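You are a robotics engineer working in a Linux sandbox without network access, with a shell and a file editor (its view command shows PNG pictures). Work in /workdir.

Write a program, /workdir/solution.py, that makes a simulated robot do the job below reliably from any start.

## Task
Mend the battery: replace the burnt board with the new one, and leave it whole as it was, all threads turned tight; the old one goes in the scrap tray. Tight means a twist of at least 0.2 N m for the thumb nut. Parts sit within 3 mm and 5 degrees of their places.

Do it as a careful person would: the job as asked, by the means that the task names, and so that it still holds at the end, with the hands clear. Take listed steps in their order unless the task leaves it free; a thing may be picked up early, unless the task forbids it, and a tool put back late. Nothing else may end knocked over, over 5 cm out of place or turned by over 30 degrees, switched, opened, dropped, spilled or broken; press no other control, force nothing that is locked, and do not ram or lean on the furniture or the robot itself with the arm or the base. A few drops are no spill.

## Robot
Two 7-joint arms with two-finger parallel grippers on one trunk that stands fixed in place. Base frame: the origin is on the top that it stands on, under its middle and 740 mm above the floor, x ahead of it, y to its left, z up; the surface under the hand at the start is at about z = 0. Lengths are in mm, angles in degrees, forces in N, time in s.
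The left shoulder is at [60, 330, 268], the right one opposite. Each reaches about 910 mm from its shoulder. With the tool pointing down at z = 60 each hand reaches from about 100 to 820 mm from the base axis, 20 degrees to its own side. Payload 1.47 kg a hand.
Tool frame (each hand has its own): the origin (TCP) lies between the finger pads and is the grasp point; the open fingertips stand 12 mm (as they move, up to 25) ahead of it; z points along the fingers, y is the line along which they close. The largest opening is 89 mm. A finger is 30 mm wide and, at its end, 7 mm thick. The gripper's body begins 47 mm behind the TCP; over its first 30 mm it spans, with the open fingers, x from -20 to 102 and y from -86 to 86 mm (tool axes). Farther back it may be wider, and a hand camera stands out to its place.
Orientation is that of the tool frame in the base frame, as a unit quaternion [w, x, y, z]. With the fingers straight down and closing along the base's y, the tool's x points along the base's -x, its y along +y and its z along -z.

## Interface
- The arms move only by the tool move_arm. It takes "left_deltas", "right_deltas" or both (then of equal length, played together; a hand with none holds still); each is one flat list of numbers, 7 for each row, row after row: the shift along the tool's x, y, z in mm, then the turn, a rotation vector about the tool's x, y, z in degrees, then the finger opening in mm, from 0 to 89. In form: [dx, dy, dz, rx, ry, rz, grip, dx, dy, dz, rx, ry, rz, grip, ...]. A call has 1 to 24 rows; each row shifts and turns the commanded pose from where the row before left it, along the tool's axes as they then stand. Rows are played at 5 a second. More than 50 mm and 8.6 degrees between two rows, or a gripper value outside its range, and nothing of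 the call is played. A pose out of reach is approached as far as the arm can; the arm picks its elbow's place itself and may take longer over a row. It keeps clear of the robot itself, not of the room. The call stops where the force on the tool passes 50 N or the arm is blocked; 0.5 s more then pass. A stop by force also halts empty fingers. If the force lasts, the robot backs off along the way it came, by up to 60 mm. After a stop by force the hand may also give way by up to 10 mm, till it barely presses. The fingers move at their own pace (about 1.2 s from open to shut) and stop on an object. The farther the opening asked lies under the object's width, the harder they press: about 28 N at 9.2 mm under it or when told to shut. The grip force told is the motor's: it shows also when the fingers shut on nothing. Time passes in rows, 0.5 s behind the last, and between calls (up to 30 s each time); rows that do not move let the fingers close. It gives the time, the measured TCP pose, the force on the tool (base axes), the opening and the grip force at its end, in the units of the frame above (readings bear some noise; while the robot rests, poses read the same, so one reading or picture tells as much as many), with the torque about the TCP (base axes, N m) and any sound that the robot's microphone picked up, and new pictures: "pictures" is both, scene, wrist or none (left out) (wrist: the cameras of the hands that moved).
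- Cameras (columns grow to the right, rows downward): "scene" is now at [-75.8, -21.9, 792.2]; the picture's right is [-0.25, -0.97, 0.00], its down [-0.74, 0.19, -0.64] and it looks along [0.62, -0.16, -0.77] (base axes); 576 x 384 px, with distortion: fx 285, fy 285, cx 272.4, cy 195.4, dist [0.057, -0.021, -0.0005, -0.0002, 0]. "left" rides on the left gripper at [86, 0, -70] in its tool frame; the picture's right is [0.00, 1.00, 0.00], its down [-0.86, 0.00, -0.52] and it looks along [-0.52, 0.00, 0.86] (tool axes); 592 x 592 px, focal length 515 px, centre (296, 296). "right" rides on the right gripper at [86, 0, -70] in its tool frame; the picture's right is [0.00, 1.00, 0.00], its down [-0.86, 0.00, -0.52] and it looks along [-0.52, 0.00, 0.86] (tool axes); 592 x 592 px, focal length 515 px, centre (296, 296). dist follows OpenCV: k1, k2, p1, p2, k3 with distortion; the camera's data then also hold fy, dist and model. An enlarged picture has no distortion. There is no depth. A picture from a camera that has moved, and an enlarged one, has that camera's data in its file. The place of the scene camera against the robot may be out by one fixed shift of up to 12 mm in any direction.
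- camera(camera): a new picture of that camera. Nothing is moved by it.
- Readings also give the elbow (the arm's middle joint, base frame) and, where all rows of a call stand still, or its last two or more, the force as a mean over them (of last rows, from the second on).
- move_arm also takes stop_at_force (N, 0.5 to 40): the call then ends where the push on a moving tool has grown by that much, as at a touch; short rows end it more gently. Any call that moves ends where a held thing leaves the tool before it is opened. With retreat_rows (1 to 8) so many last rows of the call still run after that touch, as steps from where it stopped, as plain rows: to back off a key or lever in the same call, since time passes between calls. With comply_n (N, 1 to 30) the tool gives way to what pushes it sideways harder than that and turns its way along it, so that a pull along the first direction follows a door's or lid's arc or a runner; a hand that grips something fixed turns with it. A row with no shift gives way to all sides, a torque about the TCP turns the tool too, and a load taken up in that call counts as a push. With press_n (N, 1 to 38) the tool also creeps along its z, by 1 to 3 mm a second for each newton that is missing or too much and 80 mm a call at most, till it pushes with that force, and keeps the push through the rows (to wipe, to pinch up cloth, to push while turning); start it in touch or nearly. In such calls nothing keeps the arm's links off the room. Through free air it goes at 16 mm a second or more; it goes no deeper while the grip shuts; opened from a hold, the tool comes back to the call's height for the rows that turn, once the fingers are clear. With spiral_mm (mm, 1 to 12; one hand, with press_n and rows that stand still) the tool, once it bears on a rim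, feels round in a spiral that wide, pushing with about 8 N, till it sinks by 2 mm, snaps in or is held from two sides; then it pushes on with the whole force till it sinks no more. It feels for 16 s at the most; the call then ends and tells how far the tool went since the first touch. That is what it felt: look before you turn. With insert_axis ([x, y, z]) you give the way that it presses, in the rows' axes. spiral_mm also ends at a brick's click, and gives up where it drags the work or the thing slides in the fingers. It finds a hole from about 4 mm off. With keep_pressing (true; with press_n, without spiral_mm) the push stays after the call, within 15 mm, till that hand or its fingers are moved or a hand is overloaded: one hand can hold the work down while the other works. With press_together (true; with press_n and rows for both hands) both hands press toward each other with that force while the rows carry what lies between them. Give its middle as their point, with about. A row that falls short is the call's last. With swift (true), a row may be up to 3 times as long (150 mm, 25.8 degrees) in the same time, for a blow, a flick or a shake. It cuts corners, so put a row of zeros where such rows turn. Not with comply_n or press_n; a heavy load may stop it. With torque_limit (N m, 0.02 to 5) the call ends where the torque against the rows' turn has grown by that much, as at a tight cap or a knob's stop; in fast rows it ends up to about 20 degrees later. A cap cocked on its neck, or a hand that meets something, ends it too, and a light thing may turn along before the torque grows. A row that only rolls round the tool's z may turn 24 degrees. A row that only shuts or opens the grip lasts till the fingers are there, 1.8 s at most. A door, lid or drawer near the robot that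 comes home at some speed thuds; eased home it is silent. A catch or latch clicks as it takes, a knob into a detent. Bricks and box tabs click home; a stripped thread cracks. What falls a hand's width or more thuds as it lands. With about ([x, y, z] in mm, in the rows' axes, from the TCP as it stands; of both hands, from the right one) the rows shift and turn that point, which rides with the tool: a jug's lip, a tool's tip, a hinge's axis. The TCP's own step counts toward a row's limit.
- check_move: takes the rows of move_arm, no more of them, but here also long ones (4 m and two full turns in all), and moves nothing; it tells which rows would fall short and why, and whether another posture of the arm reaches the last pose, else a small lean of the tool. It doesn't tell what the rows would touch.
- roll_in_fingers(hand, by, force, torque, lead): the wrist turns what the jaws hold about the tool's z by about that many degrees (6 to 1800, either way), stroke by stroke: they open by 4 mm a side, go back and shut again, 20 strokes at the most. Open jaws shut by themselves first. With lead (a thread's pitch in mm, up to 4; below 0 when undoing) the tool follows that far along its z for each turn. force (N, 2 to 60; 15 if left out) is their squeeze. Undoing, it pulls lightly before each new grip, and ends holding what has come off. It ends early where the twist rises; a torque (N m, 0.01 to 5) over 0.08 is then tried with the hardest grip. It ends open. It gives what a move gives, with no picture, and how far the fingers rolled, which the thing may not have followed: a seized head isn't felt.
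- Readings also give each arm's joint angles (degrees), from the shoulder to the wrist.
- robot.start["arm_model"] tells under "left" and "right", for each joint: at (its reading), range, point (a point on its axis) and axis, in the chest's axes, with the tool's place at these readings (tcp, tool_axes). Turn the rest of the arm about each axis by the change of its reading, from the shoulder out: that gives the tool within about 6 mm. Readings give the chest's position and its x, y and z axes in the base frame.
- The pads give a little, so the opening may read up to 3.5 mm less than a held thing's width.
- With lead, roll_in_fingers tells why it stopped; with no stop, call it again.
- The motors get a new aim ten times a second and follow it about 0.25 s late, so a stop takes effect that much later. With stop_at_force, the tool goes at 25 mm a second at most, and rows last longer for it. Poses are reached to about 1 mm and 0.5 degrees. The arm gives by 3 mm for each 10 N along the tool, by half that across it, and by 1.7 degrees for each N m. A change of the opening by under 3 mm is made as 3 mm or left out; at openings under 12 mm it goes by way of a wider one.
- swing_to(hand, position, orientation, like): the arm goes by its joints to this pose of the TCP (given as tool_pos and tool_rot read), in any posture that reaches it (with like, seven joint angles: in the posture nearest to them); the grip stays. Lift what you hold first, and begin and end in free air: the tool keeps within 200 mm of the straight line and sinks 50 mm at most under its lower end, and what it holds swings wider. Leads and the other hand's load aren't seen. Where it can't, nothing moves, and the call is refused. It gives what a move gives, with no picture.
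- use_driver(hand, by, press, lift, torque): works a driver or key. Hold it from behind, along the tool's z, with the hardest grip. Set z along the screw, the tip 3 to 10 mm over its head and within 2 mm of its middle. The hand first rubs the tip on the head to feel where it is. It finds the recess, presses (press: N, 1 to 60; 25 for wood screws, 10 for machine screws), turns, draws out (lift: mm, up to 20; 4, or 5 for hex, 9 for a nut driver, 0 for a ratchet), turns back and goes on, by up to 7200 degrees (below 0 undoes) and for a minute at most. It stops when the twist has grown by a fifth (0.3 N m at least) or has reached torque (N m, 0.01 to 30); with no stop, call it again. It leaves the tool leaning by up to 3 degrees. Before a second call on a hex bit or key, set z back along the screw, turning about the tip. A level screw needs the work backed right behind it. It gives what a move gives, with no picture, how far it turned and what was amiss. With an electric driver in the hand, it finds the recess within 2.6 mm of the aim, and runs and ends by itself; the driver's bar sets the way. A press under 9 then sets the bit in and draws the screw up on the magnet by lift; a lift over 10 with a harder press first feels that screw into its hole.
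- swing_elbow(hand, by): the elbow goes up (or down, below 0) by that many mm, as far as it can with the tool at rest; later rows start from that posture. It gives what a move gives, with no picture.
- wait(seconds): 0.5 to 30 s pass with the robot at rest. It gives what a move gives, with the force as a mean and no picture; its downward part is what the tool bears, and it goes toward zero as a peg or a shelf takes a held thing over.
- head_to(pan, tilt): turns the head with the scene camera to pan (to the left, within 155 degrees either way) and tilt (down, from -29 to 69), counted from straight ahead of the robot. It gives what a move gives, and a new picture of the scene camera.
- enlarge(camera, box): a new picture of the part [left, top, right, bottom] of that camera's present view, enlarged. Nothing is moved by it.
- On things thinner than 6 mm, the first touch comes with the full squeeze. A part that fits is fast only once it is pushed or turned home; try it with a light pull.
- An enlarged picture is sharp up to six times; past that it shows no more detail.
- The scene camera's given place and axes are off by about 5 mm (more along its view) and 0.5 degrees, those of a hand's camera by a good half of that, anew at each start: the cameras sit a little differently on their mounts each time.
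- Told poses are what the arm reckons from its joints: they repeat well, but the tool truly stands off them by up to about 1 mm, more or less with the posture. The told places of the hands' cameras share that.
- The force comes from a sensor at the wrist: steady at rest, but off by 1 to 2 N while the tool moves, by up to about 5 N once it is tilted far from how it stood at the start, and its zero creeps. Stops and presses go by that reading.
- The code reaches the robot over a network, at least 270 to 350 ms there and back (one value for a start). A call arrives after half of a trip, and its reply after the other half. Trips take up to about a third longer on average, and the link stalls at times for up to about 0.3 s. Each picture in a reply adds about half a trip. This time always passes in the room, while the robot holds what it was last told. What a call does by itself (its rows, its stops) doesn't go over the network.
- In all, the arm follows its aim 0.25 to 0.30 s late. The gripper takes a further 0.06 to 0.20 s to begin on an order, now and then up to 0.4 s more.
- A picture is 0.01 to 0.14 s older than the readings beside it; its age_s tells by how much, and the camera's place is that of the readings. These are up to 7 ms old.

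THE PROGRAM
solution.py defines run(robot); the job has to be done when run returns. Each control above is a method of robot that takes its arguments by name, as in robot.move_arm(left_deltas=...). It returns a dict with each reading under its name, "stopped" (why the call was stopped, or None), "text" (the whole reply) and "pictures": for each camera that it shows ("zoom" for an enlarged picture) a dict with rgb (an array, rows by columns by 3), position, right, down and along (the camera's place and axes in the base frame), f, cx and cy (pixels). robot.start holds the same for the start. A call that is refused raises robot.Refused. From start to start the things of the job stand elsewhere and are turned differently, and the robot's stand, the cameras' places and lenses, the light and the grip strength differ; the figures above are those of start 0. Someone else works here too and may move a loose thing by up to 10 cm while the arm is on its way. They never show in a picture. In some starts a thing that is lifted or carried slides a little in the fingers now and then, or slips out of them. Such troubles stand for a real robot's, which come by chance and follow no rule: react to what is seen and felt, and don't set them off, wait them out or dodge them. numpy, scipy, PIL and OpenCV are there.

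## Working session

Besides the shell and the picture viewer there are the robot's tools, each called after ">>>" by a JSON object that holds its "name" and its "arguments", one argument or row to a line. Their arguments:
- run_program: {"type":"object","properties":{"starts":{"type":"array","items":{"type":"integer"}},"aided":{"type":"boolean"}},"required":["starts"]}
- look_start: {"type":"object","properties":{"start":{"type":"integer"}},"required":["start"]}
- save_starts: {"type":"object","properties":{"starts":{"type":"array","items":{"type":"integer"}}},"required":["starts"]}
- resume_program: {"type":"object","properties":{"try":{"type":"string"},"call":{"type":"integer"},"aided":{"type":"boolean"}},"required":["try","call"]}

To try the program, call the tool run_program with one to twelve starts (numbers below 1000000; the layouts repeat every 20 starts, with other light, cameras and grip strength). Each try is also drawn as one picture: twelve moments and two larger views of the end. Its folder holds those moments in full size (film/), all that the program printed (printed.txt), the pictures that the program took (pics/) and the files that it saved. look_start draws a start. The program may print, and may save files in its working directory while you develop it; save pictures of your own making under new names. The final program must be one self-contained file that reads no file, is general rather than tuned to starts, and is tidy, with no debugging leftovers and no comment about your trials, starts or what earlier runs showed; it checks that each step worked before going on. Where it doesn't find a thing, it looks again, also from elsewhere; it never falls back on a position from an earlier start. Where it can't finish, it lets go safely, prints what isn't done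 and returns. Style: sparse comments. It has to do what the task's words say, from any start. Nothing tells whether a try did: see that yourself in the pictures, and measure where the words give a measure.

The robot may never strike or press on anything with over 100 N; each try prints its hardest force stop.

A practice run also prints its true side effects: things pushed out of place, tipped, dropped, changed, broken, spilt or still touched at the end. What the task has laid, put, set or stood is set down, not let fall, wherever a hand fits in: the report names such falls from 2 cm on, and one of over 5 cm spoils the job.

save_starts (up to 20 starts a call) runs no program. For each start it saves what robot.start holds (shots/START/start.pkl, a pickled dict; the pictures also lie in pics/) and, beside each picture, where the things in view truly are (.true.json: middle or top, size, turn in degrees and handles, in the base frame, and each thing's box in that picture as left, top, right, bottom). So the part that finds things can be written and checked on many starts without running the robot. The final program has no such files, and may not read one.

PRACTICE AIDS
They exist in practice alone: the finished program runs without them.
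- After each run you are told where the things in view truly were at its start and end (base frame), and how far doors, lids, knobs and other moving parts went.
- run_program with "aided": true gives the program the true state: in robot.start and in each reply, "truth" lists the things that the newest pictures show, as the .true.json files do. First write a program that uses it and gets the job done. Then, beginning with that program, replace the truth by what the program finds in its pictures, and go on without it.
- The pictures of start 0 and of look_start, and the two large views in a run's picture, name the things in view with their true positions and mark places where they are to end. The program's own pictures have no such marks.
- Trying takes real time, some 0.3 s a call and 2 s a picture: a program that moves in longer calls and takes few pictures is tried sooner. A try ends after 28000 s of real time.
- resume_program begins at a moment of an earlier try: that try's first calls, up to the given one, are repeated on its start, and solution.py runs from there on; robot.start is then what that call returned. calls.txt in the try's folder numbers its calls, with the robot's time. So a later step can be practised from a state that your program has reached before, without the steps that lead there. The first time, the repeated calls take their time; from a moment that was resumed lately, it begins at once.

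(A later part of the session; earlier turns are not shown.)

```bash
cd /workdir; cat dev/d_shapes.py dev/e_bench.py
```

```text
# ---------------------------------------------------------------- shapes

# A patch is a level set of points that should show one colour. A rim is an edge across which a
# layer of the picture falls; where its side wall is in view it is sought `drop` lower, or not at all.
Patch = namedtuple("Patch", "colour weight points")
Rim = namedtuple("Rim", "layer drop points normals")
Shape = namedtuple("Shape", "symmetry patches rims")


def patch(colour, weight, xs, ys, z):
    return Patch(colour, weight, lattice(xs, ys, [z]))


def rectangle(x, y, length, width, z, step=4.0):
    points, normals = [], []
    for normal, along, out, span in ((X, Y, length, width), (Y, X, width, length)):
        for sign, t in itertools.product((-1, 1), np.linspace(-0.45, 0.45, max(2, int(span / step)))):
            points.append((x, y, z) + sign * normal * out / 2 + along * span * t)
            normals.append(sign * normal)
    return np.array(points), np.array(normals)


def circle(x, y, radius, z, count, hole=False):
    angles = np.arange(count) * 2 * np.pi / count
    spokes = np.column_stack([np.cos(angles), np.sin(angles), np.zeros(count)])
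    return (x, y, z) + radius * spokes, -spokes if hole else spokes


def arch(x, radius, side):
    """The upper edge of a disc on a nut that stands on its rim."""
    angles = np.radians(np.linspace(-50, 50, int(1.4 * radius)))
    points = np.outer(np.sin(angles), Y) * radius + np.outer(np.cos(angles), Z) * radius + (x, 0, 12.7)
    return points, np.tile(side * X, (len(angles), 1))


def border(colour, weight, length, width, z, step):
    return Patch(colour, weight, rectangle(0, 0, length, width, z, step)[0])


def shifted(rims, offset):
    return [rim._replace(points=rim.points + offset) for rim in rims]


PACK_TOP, HATCH_TOP, STUD_TOP, BOARD_SEAT, TRAY_FLOOR = 68.0, 72.0, 80.0, 50.0, 4.0
BAY_X, STUDS_X = 30.0, (-40.0, 100.0)
PACK_ROOF = lattice((-130, 130), (-45, 45), [PACK_TOP])
BAY_MOUTH = lattice((BAY_X - 51, BAY_X + 51), (-29, 29), [PACK_TOP])
LABEL = lattice((-123.6, -64.8), (-25.3, 25.3), [PACK_TOP])
LEAFLET_SLOPE = np.tan(np.radians(30))

NUT = Shape(0, [
    Patch("yellow", 2, circle(0, 0, 8.5, 15, 12)[0]),
    Patch("not yellow", 1, circle(0, 0, 24, 8, 16)[0]),
], [
    Rim("warm", None, *circle(0, 0, 12.3, 15, 48)),
    Rim("light", 0, *circle(0, 0, 3.2, 15, 24, hole=True)),
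])
HELD_NUT = NUT._replace(rims=[Rim("warm", 0, *circle(0, 0, 12.0, 15, 48)), NUT.rims[1]])
UPTURNED_NUT = NUT._replace(rims=[Rim("warm", None, *circle(0, 0, 12.3, 10.8, 48)), NUT.rims[1]])
STANDING_NUT = Shape(360, [
    patch("yellow", 1, (-3, 0, 3), (-3, 3), 25),
    patch("yellow", 1, (-3, 3), (-9, 9), 21.5),
    patch("yellow", 1, [7.7], (-3, 0, 3), 19.5),
    patch("not yellow", 1, [-8], (-3, 0, 3), 21),
    patch("not yellow", 1, (-8.5, 8.5), (-10, 10), 20),
    NUT.patches[1],
], [Rim("warm", 0, *arch(x, radius, np.sign(x))) for x, radius in ((-5.3, 12.5), (5.3, 12.5), (9.7, 7.2))]
   + [Rim("warm", 0, lattice(range(-4, 5, 2), [13.2 * side], [15]), np.tile(side * Y, (5, 1))) for side in (-1, 1)])
HATCH = Shape(180, [
    border("grey", 2, 160, 66, 4, 12),
    patch("grey", 1, (-50, -40, 40, 50), (-18, 0, 18), 4),
    border("not grey", 3, 180, 85, 2, 12),
], [
    Rim("light", None, *rectangle(0, 0, 170.3, 76.3, 4)),
    Rim("light", 0, *circle(-70, 0, 3.9, 4, 16, hole=True)),
    Rim("light", 0, *circle(70, 0, 3.9, 4, 16, hole=True)),
])
BOARD = Shape(360, [
    border("blue", 2, 86, 44, 2, 10),
    patch("yellow", 1, (38, 42), (7, 13, 19), 8),
    border("not blue", 2, 112, 68, 0, 10),
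], [
    Rim("bluish", 2, *rectangle(0, 0, 96, 52, 2, 2.5)),
    Rim("bluish", 0, *circle(-40, 16, 2.6, 2, 10, hole=True)),
    Rim("bluish", 0, *circle(40, -8, 2.6, 2, 10, hole=True)),
])
NEW_BOARD = BOARD._replace(patches=BOARD.patches + [
    patch("grey", 0.7, (-10, 0, 10), (-5.2, -1.7, 1.7, 5.2), 16), border("not red", 0.7, 124, 80, 0, 20)])
BURNT_BOARD = BOARD._replace(patches=BOARD.patches + [patch("not grey", 0.7, (-10, 0, 10), (-5.2, 1.7, 5.2), 16)])
TRAY = Shape(180, [
    border("red", 2, 146, 96, 28, 12),
    border("not red", 1, 182, 132, 15, 12),
], [
    Rim("reddish", None, *rectangle(0, 0, 160, 110, 29)),
])
PACK = Shape(360, [], [
    Rim("warm", 0, *rectangle(-94.2, 0, 58.8, 50.6, PACK_TOP, 2.5)),
    Rim("reddish", None, *rectangle(0, 0, 259.8, 89.8, PACK_TOP)),
])
CLOSED_PACK = Shape(360, [
    patch("yellow", 2, (-113, -93, -73), (-17, 0, 17), PACK_TOP),
    patch("not yellow", 1, (-113, -93, -73), (-37, 37), PACK_TOP),
    patch("yellow", 1, np.add.outer(STUDS_X, (-6, 6)).ravel(), (-6, 6), 87),
    patch("grey", 2, np.arange(-15, 80, 15), (-28, -18, 18, 28), HATCH_TOP),
    border("green", 2, 380, 220, 0, 30),
], PACK.rims + shifted(HATCH.rims[:1], (BAY_X, 0, PACK_TOP))
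   + [rim for x in STUDS_X for rim in shifted(NUT.rims, (x, 0, HATCH_TOP))])
OPEN_PACK = Shape(360, [], PACK.rims + [Rim("warm", 0, *rectangle(BAY_X + 54, 0, 6.4, 40.3, PACK_TOP, 2.0))])
LEAFLET = Shape(360, [
    patch("green", 3, np.arange(-200, 201, 25), (-108, -125), 0),
    patch("green", 2, (-240, -222, 222, 240), (-105, -90, -70), 0),
    patch("grey", 2, np.arange(-200, 201, 25), [-96 + 12 * LEAFLET_SLOPE], 12),
    patch("not green", 1, np.arange(-195, 196, 65), [-96 + 45 * LEAFLET_SLOPE], 45),
    patch("not green", 2, np.arange(-195, 196, 65), [-96 + 245 * LEAFLET_SLOPE], 245),
    patch("yellow", 1, (-175, -168, -38, -30), [-96 + 76 * LEAFLET_SLOPE], 76),
    patch("yellow", 0.5, (87, 97), [-96 + 58 * LEAFLET_SLOPE], 58),
], [])


# ---------------------------------------------------------------- finding and measuring

def evidence(views, colour, points):
    """+1 where the points show this colour, -1 where they don't, 0 where no view has them."""
    seen = [view.in_sight(points) for view in views]
    votes = np.array([(2 * view.read(colour, view.project(points)) - 1) * s for view, s in zip(views, seen)])
    mean = votes.sum(0) / np.maximum(np.sum(seen, axis=0), 1)
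    mat = {"green": 1, "not green": -1}.get(colour, 0)
    return np.where((mat * votes).max(0) > 0.8, mat, mean)  # mat that one view shows may be hidden in the others


def likeness(shape, views, T):
    return np.average([evidence(views, p.colour, apply(T, p.points)).mean() for p in shape.patches],
                      weights=[p.weight for p in shape.patches])


def search(shape, views, centre, radius, z=0.0, step=4.0, within=None, yaws=None):
    """The most likely level pose at height z around centre, and its likeness from -1 to 1."""
    pad = int(max(norm(p.points[:, :2]).max() for p in shape.patches) / step) + 2
    inner = 2 * int(radius / step) + 1
    axis = (np.arange(inner + 2 * pad) - pad - inner // 2) * step
    grid = np.stack(np.meshgrid(centre[0] + axis, centre[1] + axis, [z], indexing="ij"), -1)[:, :, 0]
    maps = [np.float32(evidence(views, p.colour, grid + Z * p.points[0, 2]) * p.weight / len(p.points))
            for p in shape.patches]
    barred = 0 if within is None else 100 * ~within(grid[pad:-pad, pad:-pad])
    best, turn = (-np.inf, None), min(10.0, np.degrees(2.0 / pad))
    for yaw in np.arange(*(yaws or (0, max(shape.symmetry, 1))), turn):
        total = np.zeros((inner, inner), np.float32)
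        for votes, p in zip(maps, shape.patches):
            for i, j, _ in np.rint(apply(flat(0, 0, 0, yaw), p.points) / step).astype(int) + pad:
                total += votes[i:i + inner, j:j + inner]
        total = cv2.GaussianBlur(total, (0, 0), 0.7) - barred
        i, j = np.unravel_index(total.argmax(), total.shape)
        if total[i, j] > best[0]:
            best = total[i, j], flat(*grid[i + pad, j + pad], yaw)
    return best[1], likeness(shape, views, best[1])


def edge_points(view, T, rim, reach):
    """Rim points, the pixels where they are seen, the direction across the edge, and how many were due."""
    facing = ((apply(inv(T), view.camera[:3, 3]) - rim.points) * rim.normals).sum(1) > 0
    points = rim.points - np.outer(facing, Z) * (rim.drop or 0)
    due = view.in_sight(apply(T, points), reach + 2) & view.in_sight(apply(T, points + 1.5 * rim.normals))
    if rim.drop is None:
        due &= ~facing
    points, normals = points[due], rim.normals[due]
    pixels = view.project(apply(T, points))
    across = unit(view.project(apply(T, points + 0.1 * np.cross(Z, normals))) - pixels)[:, ::-1] * (1, -1)
    across *= np.sign(((view.project(apply(T, points + 0.1 * normals)) - pixels) * across).sum(1))[:, None]
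    offsets = np.arange(-reach - 2, reach + 2.1, 0.5)
    profile = view.read(rim.layer, pixels[:, None] + offsets[:, None] * across[:, None])
    fall, offsets = profile[:, :-4] - profile[:, 4:], offsets[2:-2]
    peak = (fall * (1 - 0.4 * (offsets / (reach + 1)) ** 2))[:, 2:-2].argmax(1) + 2
    near = peak[:, None] + np.arange(-2, 3)
    top = np.take_along_axis(fall, near, 1)
    weights = np.maximum(top - top.min(1, keepdims=True), 1e-6)
    found = pixels + across * ((weights * offsets[near]).sum(1) / weights.sum(1))[:, None]
    clear = (top[:, 2] > 0.08) & (top[:, 2] >= top[:, [0, 4]].max(1))
    return points[clear], found[clear], across[clear], len(points)


def fit(shape, views, start, play, reaches=(12, 7, 4, 3), mount_play=None):
    """Refine a pose on the edges. Returns it with the share of edge points that agree.

    play is how far the pose may be off: mm along and degrees about its x, y, z.
    With mount_play the mounting of the views' hand camera is refined as well.
    """
    scale = np.array([*play, *(mount_play or ())], float)
    arm = views[0].arm
    mount = arm and arm.mount

    def placed(x):
        change = x * scale
        if mount_play:
            arm.mount = mount @ pose(change[6:9], change[9:])
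        return start @ pose(change[:3], change[3:6])

    def misses(x):
        T = placed(x)
        return np.concatenate([((view.project(apply(T, points)) - found) * across).sum(1)
                               for view, points, found, across in matches])

    def cost(x):
        miss = misses(x)
        return np.concatenate([np.sign(miss) * np.sqrt(np.log1p((miss / width) ** 2)), x])

    x = np.zeros(len(scale))
    for reach in reaches:
        matches, due, width = [], 0, reach / 4
        for view in views:
            points, found, across, counts = zip(*[edge_points(view, placed(x), rim, reach) for rim in shape.rims])
            matches.append((view, np.vstack(points), np.vstack(found), np.vstack(across)))
            due += sum(counts)
        x = least_squares(cost, x, max_nfev=12).x
    return placed(x), (abs(misses(x)) < 1.5).sum() / max(due, 20)


# ---------------------------------------------------------------- the bench and what is on it

class Grip(namedtuple("Grip", "cost pose width opening tipped", defaults=[None])):
    """A tool pose in a thing's frame. To turn a fallen thing over, it is set down in the pose `tipped`."""

    @property
    def release(self):
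        return self if self.tipped is None else self._replace(pose=self.tipped, tipped=None)


def nut_grip(cost, T, release_lean=None):
    return Grip(cost, T, 25.2, 36.0, None if release_lean is None else grip_pose(0, 1.0, release_lean))


NUT_GRIPS = [nut_grip(0, grip_pose(turn, 2.5)) for turn in range(0, 360, 30)]
HATCH_GRIPS = [Grip(0, grip_pose(turn, 6), 11.9, 28.0) for turn in (0, 180)]
BOARD_GRIPS = [Grip(max(lean / 15, -lean / 8) + cost, grip_pose(turn, 4, lean), width, width + 7)
               for turn, width, cost in ((0, 18.0, 0), (180, 18.0, 0), (90, 29.0, 2), (270, 29.0, 2))
               for lean in (0, -15, 15, -25, 25, 35, 45)]


@cache
def hand(opening):
    """Points on the gripper's linkage, its camera and the wrist, in the tool's frame."""
    sides = np.array((-1, 1))
    return np.vstack([lattice((-20, 20), sides * (20 + opening / 2), [-25]),
                      lattice((-20, 20), sides * (53 + 0.37 * opening), (-47, -77)),
                      lattice((50, 75, 102), (-35, 0, 35), (-47, -80, -110))]
                     + [circle(0, 0, 48, z, 8)[0] for z in range(-77, -300, -40)])


FINGERS = lattice((-FINGER_HALF, FINGER_HALF), (-60, -30, 0, 30, 60), [TIP])
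CELL = 10.0
GROUND = lattice(np.arange(-300, 1200, CELL), np.arange(-900, 900, CELL), [0]).reshape(150, 180, 3)


def on_ground(values, points):
    return ndimage.map_coordinates(np.float32(values), np.moveaxis((points - GROUND[0, 0])[..., :2] / CELL, -1, 0), order=1)


# A lie is one way in which a thing can rest. A thing's first lie is the right way up; the others
# have grips that tip it a step toward that.
Lie = namedtuple("Lie", "shape grips held_shape tipping", defaults=[(), None, ()])
NUT_LIES = (
    Lie(NUT, NUT_GRIPS, HELD_NUT),
    Lie(UPTURNED_NUT, NUT_GRIPS,
        tipping=[nut_grip(0, grip_pose(turn, 1.8, 57, -2.4), -25) for turn in range(0, 360, 30)]),
    Lie(STANDING_NUT, [nut_grip(abs(lean) / 20, grip_pose(turn, 3, lean)) for turn in (0, 180) for lean in (0, -20, 30)],
        tipping=[nut_grip(0, grip_pose(0, 2, 35), -20), nut_grip(0.5, grip_pose(180, 4, 0, 5), 50),
                 nut_grip(1, grip_pose(180, 2.5, -20, 3), 30)]),
)


class Thing:
    def __init__(self, name, size, *lies):
        self.name, self.lies, self.lie = name, lies, lies[0]
        self.half = np.array(size) / 2
        self.hull = lattice(np.linspace(-1, 1, 5), (-1, 0, 1), (0, 2)) * self.half
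        self.pose = None
        self.fitters = []  # the arms that may handle it in the pack
        self.failures = []  # tool poses at which it wasn't got

    @property
    def shape(self):
        return self.lie.shape

    @property
    def fallen(self):
        return self.lie is not self.lies[0]

    def to_box(self, points, half):
        excess = abs(apply(inv(self.pose), points) - Z * half[2]) - half
        return norm(np.maximum(excess, 0)) + np.minimum(excess.max(-1), 0)

    def distance(self, points):
        return self.to_box(points, self.half)

    def adopt(self, T, lie=None):
        """Take a measured pose; of the poses that look alike, the one nearest to the last."""
        self.lie = lie or self.lies[0]
        symmetry = self.shape.symmetry
        if not symmetry:
            T = T @ pose(turn=(0, 0, -yaw_of(T)))
        elif self.pose is not None:
            T = T @ pose(turn=(0, 0, round(wrap(yaw_of(self.pose) - yaw_of(T)) / symmetry) * symmetry))
        self.pose = T


class Pack(Thing):
    def distance(self, points):
        return np.min([self.to_box(points, half) for half in (self.half, (140, 58, 13), (158, 57, 4))], axis=0)


class Leaflet(Thing):
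    def __init__(self, *args):
        super().__init__(*args)
        self.hull[:, 1] = np.maximum(self.hull[:, 1], self.hull[:, 2] * LEAFLET_SLOPE - self.half[1])

    def distance(self, points):
        x, y, z = np.moveaxis(apply(inv(self.pose), points), -1, 0)
        front = (z * LEAFLET_SLOPE - self.half[1] - y) / np.hypot(1, LEAFLET_SLOPE)
        return np.max([front, abs(x) - self.half[0], y - self.half[1], z - 2 * self.half[2]], axis=0) - 10


class Goal(namedtuple("Goal", "cost base local")):
    """A place for a thing, in the frame of its base; without a base it is on the bench."""

    @property
    def pose(self):
        return self.base.pose @ self.local if self.base else self.local


class Bench:
    def __init__(self, arms):
        self.arms = arms
        self.pack = Pack("pack", (262, 92, STUD_TOP), Lie(CLOSED_PACK))
        self.tray = Thing("scrap tray", (160, 110, 30), Lie(TRAY))
        self.leaflet = Leaflet("leaflet", (420, 193, 265), Lie(LEAFLET))
        self.hatch = Thing("hatch", (170, 76, 21), Lie(HATCH, HATCH_GRIPS, HATCH))
        self.nuts = [Thing("thumb nut", (26, 26, 15), *NUT_LIES) for _ in STUDS_X]
        self.old = Thing("burnt board", (96, 52, 16), Lie(BURNT_BOARD, BOARD_GRIPS, BOARD))
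        self.new = Thing("new board", (96, 52, 16), Lie(NEW_BOARD, BOARD_GRIPS, BOARD))
        self.plates = [self.hatch, self.old, self.new]
        self.things = [self.pack, self.tray, self.leaflet] + self.plates + self.nuts
        self.free = np.zeros(GROUND.shape[:2], bool)
        self.extent = ~self.free
        self.back = np.inf

    def map(self, views):
        """Note the bare mat, its extent, and its back edge, where the bench's frame stands."""
        self.free |= evidence(views, "green", GROUND) > 0.8
        parts = ndimage.label(ndimage.binary_opening(self.free))[0]
        mat = np.isin(parts, parts[(self.pack.distance(GROUND) < 120) & (parts > 0)])
        outline = cv2.convexHull(np.int32(np.argwhere(mat.T)))
        self.extent = ndimage.binary_dilation(cv2.fillConvexPoly(np.uint8(mat), outline, 1), iterations=4)
        self.back = apply(inv(self.pack.pose), GROUND[mat])[:, 1].max()

    def could_hold(self, thing, points):
        return (on_ground(self.extent, points) > 0.5) & (self.to_robot(points) > thing.half[1] - 40)

    def likely_yaws(self, thing):
        """The leaflet faces the front of the bench; other things may lie any way round."""
        return (yaw_of(self.pack.pose) - 50, yaw_of(self.pack.pose) + 50) if thing is self.leaflet else None

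    def to_back(self, points):
        return self.back - apply(inv(self.pack.pose), points)[..., 1]

    def to_things(self, points, without=None):
        return np.min([t.distance(points) for t in self.things if t is not without and t.pose is not None], axis=0)

    def to_robot(self, points):
        posts = [np.zeros(2)] + [arm.shoulder[:2] for arm in self.arms]
        return np.min([norm(points[..., :2] - post) - 65 for post in posts], axis=0)

    def room(self, points, without=None):
        return min(points[..., 2].min(), self.to_things(points, without).min(), self.to_back(points).min())

    def over_pack(self, points):
        return (abs(apply(inv(self.pack.pose), points)[..., :2]) < (135, 50)).all(-1)

    def has_level(self, z, points):
        return self.over_pack(points) == (z >= BOARD_SEAT)

    def level_under(self, thing):
        """Height of the surface that a thing lies on."""
        if self.over_pack(thing.pose[:3, 3]):
            return min((BOARD_SEAT, PACK_TOP, HATCH_TOP, STUD_TOP), key=lambda level: abs(level - thing.pose[2, 3]))
        in_tray = thing is not self.tray and self.tray.distance(at_height(thing.pose, 15)[:3, 3]) < -5
        return TRAY_FLOOR if in_tray else 0.0

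    def unmistakable(self, thing, view):
        """The view without the other things that show this one's colours."""
        if thing in self.nuts:
            view = view.without_label(apply(self.pack.pose, LABEL))
            boards = [board for board in (self.old, self.new) if not self.over_pack(board.pose[:3, 3])]
            others = self.nuts + boards + [self.leaflet]
        else:
            others = {self.old: [self.new], self.new: [self.old], self.hatch: [self.leaflet]}.get(thing, [])
        for other in others:
            if other is not thing and other.pose is not None:
                view = view.behind(apply(other.pose, other.hull))
        return view

    def spots(self, thing, count=400):
        """Bare places on the mat for a thing; the roomy ones near the pack cost least."""
        spare = np.min([self.to_things(GROUND + 5 * Z, thing), self.to_robot(GROUND) - 10,
                        CELL * ndimage.distance_transform_edt(self.free) + 5], axis=0)
        cells = GROUND[::2, ::2][spare[::2, ::2] > thing.half[1] + 15]
        found = []
        for yaw in yaw_of(self.pack.pose) + np.arange(0, 360, 30 if thing.shape.symmetry else 90):
            least = on_ground(spare, cells[:, None] + apply(flat(0, 0, 0, yaw), thing.hull)).min(1)
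            costs = norm(cells - self.pack.pose[:3, 3]) / 150 + np.maximum(0, 50 - least) / 25
            found += [(cost, p, yaw) for cost, p in zip(costs[least > 15], cells[least > 15])]
        return [Goal(cost, None, flat(*p, yaw)) for cost, p, yaw in sorted(found, key=by_cost)[:count]]

    def occupied(self, thing, T, view):
        points = apply(T, lattice(np.linspace(-1, 1, 9), np.linspace(-1, 1, 5), [0]) * (thing.half + 10))
        return (evidence([view], "green", points) < -0.5).sum() > 4

    def block(self, T):
        self.free &= norm(GROUND - T[:3, 3]) > 30

    def strain(self, arm, T, thing=None, opening=AJAR):
        """How awkward a tool pose is for the arm; infinite where it is out of the question."""
        stretch, roll = arm.stretch(T), abs(arm.roll(T))
        if not REACH[0] < stretch < REACH[1] or roll > 168:
            return np.inf
        body = apply(T, hand(opening))
        room = self.room(body, thing)
        to_mast = norm(np.linspace(arm.shoulder, backed(T, WRIST_BACK)[:3, 3], 20)[:, :2]).min()
        if room < 3 or to_mast < 70:
            return np.inf
        return (max(0, 190 - stretch, stretch - 610) + max(0, roll - 130) + 2 * max(0, 25 - room)
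                + max(0, 30 - self.to_robot(body).min()) + max(0, 130 - to_mast)) / 15

    def cramp(self, thing, grip):
        """How likely the open fingers are to land on something next to the thing."""
        T = thing.pose @ grip.pose
        fingers = apply(T, lattice((-FINGER_HALF, FINGER_HALF), np.outer((-1, 1), np.add((0, 10), grip.opening / 2)).ravel(),
                                   (0, TIP)))
        gaps = [other.distance(fingers).min() for other in self.things
                if other is not thing and other.pose is not None and other.distance(thing.pose[:3, 3] + Z) > 0]
        return max(0, 5 - min(gaps)) + 4 * sum(sum(apart(T, failure)) < 20 for failure in thing.failures)

    def routes(self, arm, start, roll, goal, load=None, grip=None):
        """Ways from start to goal that keep the hand and its load off everything known, the lowest first."""
        body = np.vstack([hand(WIDE), FINGERS] + ([apply(inv(grip.pose), load.hull)] if load else []))
        margin = min(20, *[self.room(apply(T, body), load) - 1 for T in (start, goal)])
        least = min(REACH[0], arm.stretch(start) - 5)
        low, high = sorted((start[2, 3], goal[2, 3]))
        for z in sorted({max(low, z) for z in (min(high, 150), 150, 210, 270, 350, high)}):
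            above = [at_height(T, max(z, T[2, 3])) for T in (start, goal)]
            for bend in (0.5, 0, 1):
                stations = [above[0]] + arm.sweep(above[0], roll, above[1], bend) + [goal]
                poses = through(start, stations) or [goal]
                points = np.array([apply(T, body) for T in poses])
                if (all(least < arm.stretch(T) < REACH[1] for T in poses) and self.room(points, load) > margin
                        and (not load or self.to_robot(points[:, -len(load.hull):]).min() > 5)):
                    yield stations
```

```bash
cd /workdir; cat dev/f_handle.py
```

```text
# ---------------------------------------------------------------- handling

HOVER, LIFT = 70.0, 55.0
TRIES = 12
LEVEL, LOOSE, ASKEW = (6, 6, 0.3, 0.1, 0.1, 6), (6, 6, 4, 4, 4, 6), (10, 10, 10, 12, 12, 10)
IN_FINGERS = (4, 1, 3, 1, 5, 1)  # along and about the axes of the tool
CHANGE_COST, RELAY_COST = 1.0, 6.0
NUDGES = [np.zeros(3)] + [radius * np.array([np.cos(angle), np.sin(angle), 0]) for radius in (1.4, 2.7)
                          for angle in np.radians((0, 180, 60, 240, 120, 300))]
Way = namedtuple("Way", "cost arm grip goal goals")


def askew(thing, T, view):
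    """Poses with one edge propped up that take about the same place in the view as the level pose T."""
    ray = view.camera[:3, 3] - T[:3, 3]
    for (axis, arm), angle in itertools.product(((X, thing.half[1]), (Y, thing.half[0])), (12, -12, 25, -25, 42, -42)):
        rise = arm * abs(np.sin(np.radians(angle)))
        yield pose(ray * rise / ray[2]) @ T @ pose(turn=axis * angle)


class Handler:
    """Finds, takes, carries and sets down the loose things."""

    def __init__(self, robot):
        self.robot = robot
        self.arms = [Arm(robot, "left"), Arm(robot, "right")]
        self.bench = Bench(self.arms)
        self.workers, self.active = self.arms, None
        self.pack_by_arm = {}  # each arm reckons the pack's place a little differently

    # ---- moving

    def travel(self, arm, goal, onward=()):
        """Go to a pose from which the arm can also follow the onward stations. Returns whether it went."""
        routes = self.bench.routes(arm, arm.aim, arm.present_roll(), goal, arm.held, arm.grip)
        for stations in itertools.islice(routes, 0, 8, 2):
            if arm.can_follow(stations + list(onward)):
                arm.follow(stations)
                return True
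        return False

    def use(self, arm):
        """Take the other arm out of this one's way."""
        if arm is self.active:
            return
        idle = self.arms[arm is self.arms[0]]
        if idle in self.workers:
            places = [apply(flat(*idle.shoulder, bearing), (250, 0, 310)) for bearing in (-40, -15, 15, 40)]
        else:
            heading = unit((idle.aim[:3, 3] - idle.shoulder) * (1, 1, 0))
            places = [idle.shoulder + radius * heading + 280 * Z for radius in (210, 260)]
        for p in places:
            if self.travel(idle, idle.posed(p, np.clip(idle.present_roll(), -140, 140))):
                self.active = arm
                self.bench.pack.pose = self.pack_by_arm.get(arm, self.bench.pack.pose)
                return
        raise Trouble(f"the {idle.side} arm can't be taken out of the way")

    # ---- looking

    def overview(self, point):
        x, y = point[:2]
        reply = self.robot.head_to(pan=float(np.degrees(np.arctan2(y, x + 90))),
                                   tilt=float(min(68, np.degrees(np.arctan2(780, np.hypot(x + 90, y))))))
        return View(reply["pictures"]["scene"])

    def look_round(self, arm):
        """Pictures to all sides from above where the hand is."""
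        p, views = at_height(arm.aim, max(arm.aim[2, 3], 370))[:3, 3], []
        for roll in np.array((135, 45, -45, -135)) * np.sign(arm.present_roll() or 1):
            stations = arm.sweep(arm.aim, arm.present_roll(), arm.posed(p, roll), 0)
            if arm.can_follow(stations):
                arm.follow(stations)
                views.append(self.past_load(arm, arm.look()))
        return views

    def past_load(self, arm, view):
        return view.behind(apply(arm.held.pose, arm.held.hull)) if arm.held else view

    def sightings(self, thing, view, radius, levels):
        """What may be the thing near its last place in a hand camera's view, as (quality, pose, lie)."""
        bench, found, places = self.bench, [], []
        view = bench.unmistakable(thing, view)
        clear = view.under(apply(bench.pack.pose, PACK_ROOF), apply(bench.pack.pose, BAY_MOUTH))

        def measure(lie, start, play, doubt):
            T, agree = fit(lie.shape, [clear], start, play, (16, 10, 6, 4, 3))
            log("   sight", thing.name, [l is lie for l in thing.lies].index(True), show(start), show(T), "%.2f %.2f" % (agree, likeness(lie.shape, [view], T)))  # dbg
            if apply(T, thing.hull)[:, 2].min() > -3:
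                found.append((agree - doubt - 1.5 * max(0, 0.55 - likeness(lie.shape, [view], T)), T, lie))

        for z in levels:
            rough, like = search(thing.lies[0].shape, [view], thing.pose[:2, 3], radius, z, max(2.5, radius / 60),
                                 partial(bench.has_level, z))
            if like > 0.25 and bench.has_level(z, rough[:3, 3]):
                places.append(rough)
        for rough, lie in itertools.product(places, thing.lies):
            if len(thing.lies) > 1:
                rough, _ = search(lie.shape, [view], rough[:2, 3], 14, rough[2, 3], 1.0)
            measure(lie, rough, LEVEL, 0)
            measure(lie, rough, LOOSE, 0.15)
        if thing in bench.plates:
            if tilt_of(thing.pose) > 4:
                measure(thing.lie, thing.pose, LOOSE, 0)
            if not any(quality > 0.84 for quality, _, _ in found):
                for start in [T for rough in places for T in askew(thing, rough, view)]:
                    measure(thing.lie, start, ASKEW, 0.1)
        return found

    def accept(self, thing, sightings, least=0.55):
        quality, T, lie = max(sightings, key=itemgetter(0), default=(0, None, None))
        log("   seen", thing.name, "%.2f" % quality, T is not None and show(T), [l is lie for l in thing.lies + (lie,)].index(True))  # dbg
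        if quality > least:
            thing.adopt(T, lie)
        return quality > least

    def sight(self, thing, view):
        """Measure a thing that is about where it was. Returns whether it was seen."""
        return self.accept(thing, self.sightings(thing, view, 45, [self.bench.level_under(thing)]))

    def spot(self, thing, views, least=0.55):
        """Place a thing roughly, anywhere on the bench. Returns whether it was seen."""
        views = [self.bench.unmistakable(thing, view) for view in views]
        shape, step = thing.lies[0].shape, min(8.0, max(4.0, thing.half[1] / 6))
        within, yaws = partial(self.bench.could_hold, thing), self.bench.likely_yaws(thing)
        T, like = max((search(shape, some, (420, 0), 640, 0.0, step, within, yaws)
                       for some in [views] + [[view] for view in views[:-1] if shape.rims]), key=itemgetter(1))
        log("   spot", thing.name, "%.2f" % like, show(T))  # dbg
        if like > least:
            thing.adopt(T)
        return like > least

    def seek(self, thing):
        """Look for a thing from above its last place. Returns whether it was seen."""
        arm, found = self.active, []
        levels = [0.0] + [BOARD_SEAT, PACK_TOP + 2, STUD_TOP] * bool(thing.lie.grips)
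        for z, turn in ((240, 0), (240, 120), (240, -120), (380, 0), (380, 120)):
            roll = np.clip(wrap(arm.present_roll() + turn), -140, 140)
            if self.travel(arm, arm.posed([*thing.pose[:2, 3], z], roll)) or not turn:
                found += self.sightings(thing, self.past_load(arm, arm.look()), 220, levels)
                if self.accept(thing, found, 0.75):
                    return True
        return self.accept(thing, found)

    def find(self, thing):
        """Look for a thing that has been moved or has fallen: from above, then from everywhere."""
        arm = self.active
        arm.follow([raised(arm.aim, 40)])
        if not arm.held:
            arm.opening = WIDE
        if self.seek(thing):
            return
        views = [self.overview(thing.pose[:3, 3])]
        if not (self.spot(thing, views, 0.45) and self.seek(thing)):
            views = [view for worker in self.workers for view in self.look_round(worker)] + views
            if not self.spot(thing, views, 0.45):
                raise Missing(thing)
            self.seek(thing)

    def check_pack(self, view, shape=PACK):
        T, agree = fit(shape, [view], self.bench.pack.pose, (0.7, 0.7, 0.2, 0.05, 0.05, 0.3), (7, 4, 3))
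        log("   pack", show(T), "%.2f" % agree)  # dbg
        if agree > 0.6:
            self.adopt_pack(view.arm, T)

    def adopt_pack(self, arm, T):
        self.bench.pack.pose = self.pack_by_arm[arm] = flat(*T[:2, 3], 0, yaw_of(T))

    def check_grip(self, arm, view):
        """Measure how the held thing sits in the fingers."""
        thing, view = arm.held, copy.copy(view)
        if thing.fallen:
            return
        view.gap = max(view.gap, 2 * thing.half[1] + 10) if not thing.shape.symmetry else view.gap
        frame = flat(0, 0, 0, yaw_of(arm.grip.pose))
        rims = [rim._replace(points=apply(inv(frame), rim.points), normals=apply(inv(frame), rim.normals))
                for rim in thing.lie.held_shape.rims]
        found = []
        for slide in ((0, 0, 0), (4, 0, 0), (-4, 0, 0), (0, 0, -4), (0, -8, 0), (0, 8, 0)):
            start = arm.tool @ pose((slide[0], 0, -slide[2])) @ inv(arm.grip.pose) @ frame @ pose(turn=(0, slide[1], 0))
            found.append(fit(Shape(0, [], rims), [view], start, IN_FINGERS, (16, 10, 6, 4, 3)))
            if found[-1][1] > 0.75:
                break
        T, agree = max(found, key=lambda f: f[1])
        log("   in hand", thing.name, (inv(frame) @ arm.grip.pose @ inv(arm.tool) @ T)[:3, 3], turn_of(inv(frame) @ arm.grip.pose @ inv(arm.tool) @ T), "%.2f" % agree, len(found), show(T @ inv(frame)))  # dbg
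        if agree > 0.5:
            thing.pose = T @ inv(frame)
            arm.grip = arm.grip._replace(pose=inv(thing.pose) @ arm.tool)

    # ---- planning

    def effort(self, arm, thing, grip, place):
        T = place @ grip.pose
        strain = self.bench.strain(arm, T, thing, grip.opening)
        return strain if np.isinf(strain) else max(strain, self.bench.strain(arm, backed(T, HOVER), thing))

    def ranked(self, arm, thing, grip, goals, keep):
        """The goals that are easiest with this grip, as (cost, goal)."""
        best = []
        for goal in sorted(goals, key=by_cost):
            if len(best) == keep and goal.cost >= best[-1][0]:
                break
            cost = goal.cost + self.effort(arm, thing, grip, goal.pose)
            if np.isfinite(cost):
                best = sorted(best + [(cost, goal)], key=by_cost)[:keep]
        return best

    def holds(self, thing, grips, in_pack):
        return [(grip.cost + CHANGE_COST * (arm is not self.active), arm, grip)
                for arm in (thing.fitters if in_pack else self.workers) for grip in grips]

    def ways(self, thing, grips, goals):
        pack, ways = self.bench.pack, []
        in_pack = pack.distance(thing.pose[:3, 3]) < 0 or any(goal.base is pack for goal in goals)
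        for cost, arm, grip in self.holds(thing, grips, in_pack):
            cost += self.effort(arm, thing, grip, thing.pose)
            if np.isfinite(cost):
                cost += self.bench.cramp(thing, grip)
                ways += [Way(cost + more, arm, grip, goal, goals)
                         for more, goal in self.ranked(arm, thing, grip.release, goals, 2)]
        return sorted(ways, key=by_cost)

    def stopovers(self, thing, grips, goals):
        """Spots on the mat from which one of these grips brings the thing to one of the goals."""
        holds = self.holds(thing, grips, any(goal.base is self.bench.pack for goal in goals))
        ends = sorted(((cost + more, arm, grip) for cost, arm, grip in holds
                       for more, _ in self.ranked(arm, thing, grip.release, goals, 1)), key=by_cost)[:4]
        spots = [spot._replace(cost=spot.cost + RELAY_COST + min(
            (cost + self.effort(arm, thing, grip, spot.pose) for cost, arm, grip in ends), default=np.inf))
            for spot in self.bench.spots(thing)]
        return sorted((spot for spot in spots if np.isfinite(spot.cost)), key=by_cost)[:150]

    def choices(self, thing, goals):
        """The ways to try in turn: the easy direct ones, then the others and those with a stopover."""
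        grips = thing.lie.grips
        if thing.fallen:
            grips, goals = thing.lie.tipping, self.bench.spots(thing)
        ways = self.ways(thing, grips, goals)
        easy = [way for way in ways if way.cost < RELAY_COST + 2]
        yield easy
        stopovers = self.stopovers(thing, grips, goals) if thing.fallen or any(goal.base for goal in goals) else []
        yield sorted(ways[len(easy):] + self.ways(thing, thing.lie.grips, stopovers), key=by_cost)

    def approach(self, thing, goals):
        """Choose a way that the arm can follow to its end, and go above the thing."""
        for ways in self.choices(thing, goals):
            for arm in dict.fromkeys(way.arm for way in ways):
                for way in [way for way in ways if way.arm is arm][:20]:
                    if self.start_on(thing, way):
                        return way
        raise Trouble(f"no hand can bring the {thing.name} to its place")

    def start_on(self, thing, way):
        arm, first, last = way.arm, thing.pose @ way.grip.pose, way.goal.pose @ way.grip.release.pose
        carried = next(self.bench.routes(arm, raised(first, LIFT), arm.roll(first), backed(last, HOVER),
                                         thing, way.grip), None)
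        log("   way", thing.name, arm.side, "%.1f" % way.cost, "grip %.0f/%.0f" % (yaw_of(way.grip.pose), tilt_of(way.grip.pose) * np.sign(way.grip.pose[2, 0])), show(way.goal.pose), "rolls %.0f %.0f stretch %.0f %.0f" % (arm.roll(first), arm.roll(last), arm.stretch(first), arm.stretch(last)), "z", carried and int(carried[1][2, 3]))  # dbg
        if carried is None:
            return False
        self.use(arm)
        arm.opening = AJAR
        return self.travel(arm, backed(first, HOVER), [first] + carried + [last])

    # ---- taking and setting down

    def take(self, thing, goals):
        for _ in range(TRIES):
            way = self.approach(thing, goals)
            arm, grip, expected, lie = way.arm, way.grip, thing.pose, thing.lie
            if not self.sight(thing, arm.look()):
                raise Missing(thing)
            shift, turn = apart(expected, thing.pose)
            if shift < 15 and turn < 8 and thing.lie is lie:
                break
        else:
            raise Missing(thing)
        T = thing.pose @ grip.pose
        arm.opening = grip.opening
        arm.settle(backed(T, 36))
        T = backed(arm.aim, -36)
        blocked = arm.feel(T, 4, 8)
        if not blocked:
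            arm.fingers(max(0, grip.width - 12))
        if blocked or abs(arm.gap - grip.width) > 2.5:
            arm.fingers(grip.opening)
            arm.follow([backed(arm.aim, HOVER)])
            thing.failures.append(T)
            raise Missing(thing)
        arm.held, arm.grip = thing, grip
        if arm.feel(raised(T, 20), 4, 12):
            arm.feel(T)
            self.let_go(arm)
            thing.failures.append(T)
            raise Missing(thing)
        arm.follow([raised(T, LIFT)])
        arm.grip = grip.release
        return way

    def let_go(self, arm):
        arm.held = None
        arm.fingers(arm.grip.opening)
        arm.follow([backed(arm.aim, HOVER)])

    def bring_over(self, arm, goals):
        """Carry the held thing above the easiest goal, and measure both there."""
        thing, bench = arm.held, self.bench
        for _ in range(TRIES):
            for _, goal in self.ranked(arm, thing, arm.grip, goals, 12):
                T = goal.pose @ arm.grip.pose
                if self.travel(arm, backed(T, HOVER), [T]):
                    break
            else:
                return None
            view, expected = arm.look(), goal.pose
            self.check_grip(arm, view)
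            view = self.past_load(arm, view)
            if goal.base is bench.pack:
                self.check_pack(view, OPEN_PACK if thing is bench.new else PACK)
            elif goal.base and not self.sight(goal.base, view):
                self.find(goal.base)
                continue
            elif not goal.base and bench.occupied(thing, goal.pose, view):
                log("   OCCUPIED", show(goal.pose))  # dbg
                goals = [other for other in goals if apart(other.pose, goal.pose)[0] > 50]
                continue
            if apart(expected, goal.pose)[0] < 20:
                return goal
        return None

    def put(self, arm, goals):
        """Set the held thing down at a goal. Returns whether it is seen to lie there."""
        thing, goal = arm.held, self.bring_over(arm, goals)
        if goal is None:
            return False
        exact = goal.base is self.bench.pack
        for shift in NUDGES[:1] + NUDGES[:7 if exact else 1]:
            T = goal.pose @ pose(shift) @ arm.grip.pose
            gap = 30 if goal.base else 12
            arm.settle(raised(T, gap))
            arm.feel(raised(arm.aim, -gap - 3))
            height = thing.pose[2, 3] - goal.pose[2, 3]
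            log("   put", thing.name, shift, "height %.2f" % height)  # dbg
            if height < (2.0 if exact else 5.0):
                break
            arm.follow([raised(T, 30)])
            self.check_grip(arm, arm.look())
        else:
            arm.follow([raised(arm.aim, 40)])
            self.bench.block(goal.pose)
            return False
        self.let_go(arm)
        if thing.fallen:
            self.find(thing)
            return False
        arm.fingers(AJAR)
        view = arm.look()
        if not self.sight(thing, view):
            raise Missing(thing)
        if exact:
            self.check_pack(view, OPEN_PACK if thing is self.bench.new else PACK)
        elif goal.base and not self.sight(goal.base, view):
            self.find(goal.base)
        shift, turn = apart(goal.pose, thing.pose)
        return shift < 2.2 and turn < 2.5 if exact else shift < 15 or not goal.base

    def carry(self, thing, goals=None, setter=None):
        """Bring a thing to one of the goals, or else aside, whatever happens to it on the way."""
        for _ in range(TRIES):
            try:
                final = goals or self.bench.spots(thing)
                arm, targets = next((arm for arm in self.arms if arm.held is thing), None), final
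                if not arm:
                    way = self.take(thing, final)
                    arm, targets = way.arm, way.goals
                if targets is not final:
                    self.put(arm, targets)
                elif (setter or self.put)(arm, targets):
                    return
                if arm.held and goals:
                    self.put(arm, self.bench.spots(thing))
            except Missing as missing:
                log("   MISSING", missing.thing.name)  # dbg
                self.find(missing.thing)
        raise Trouble(f"the {thing.name} doesn't stay in the fingers or doesn't go to its place")
```

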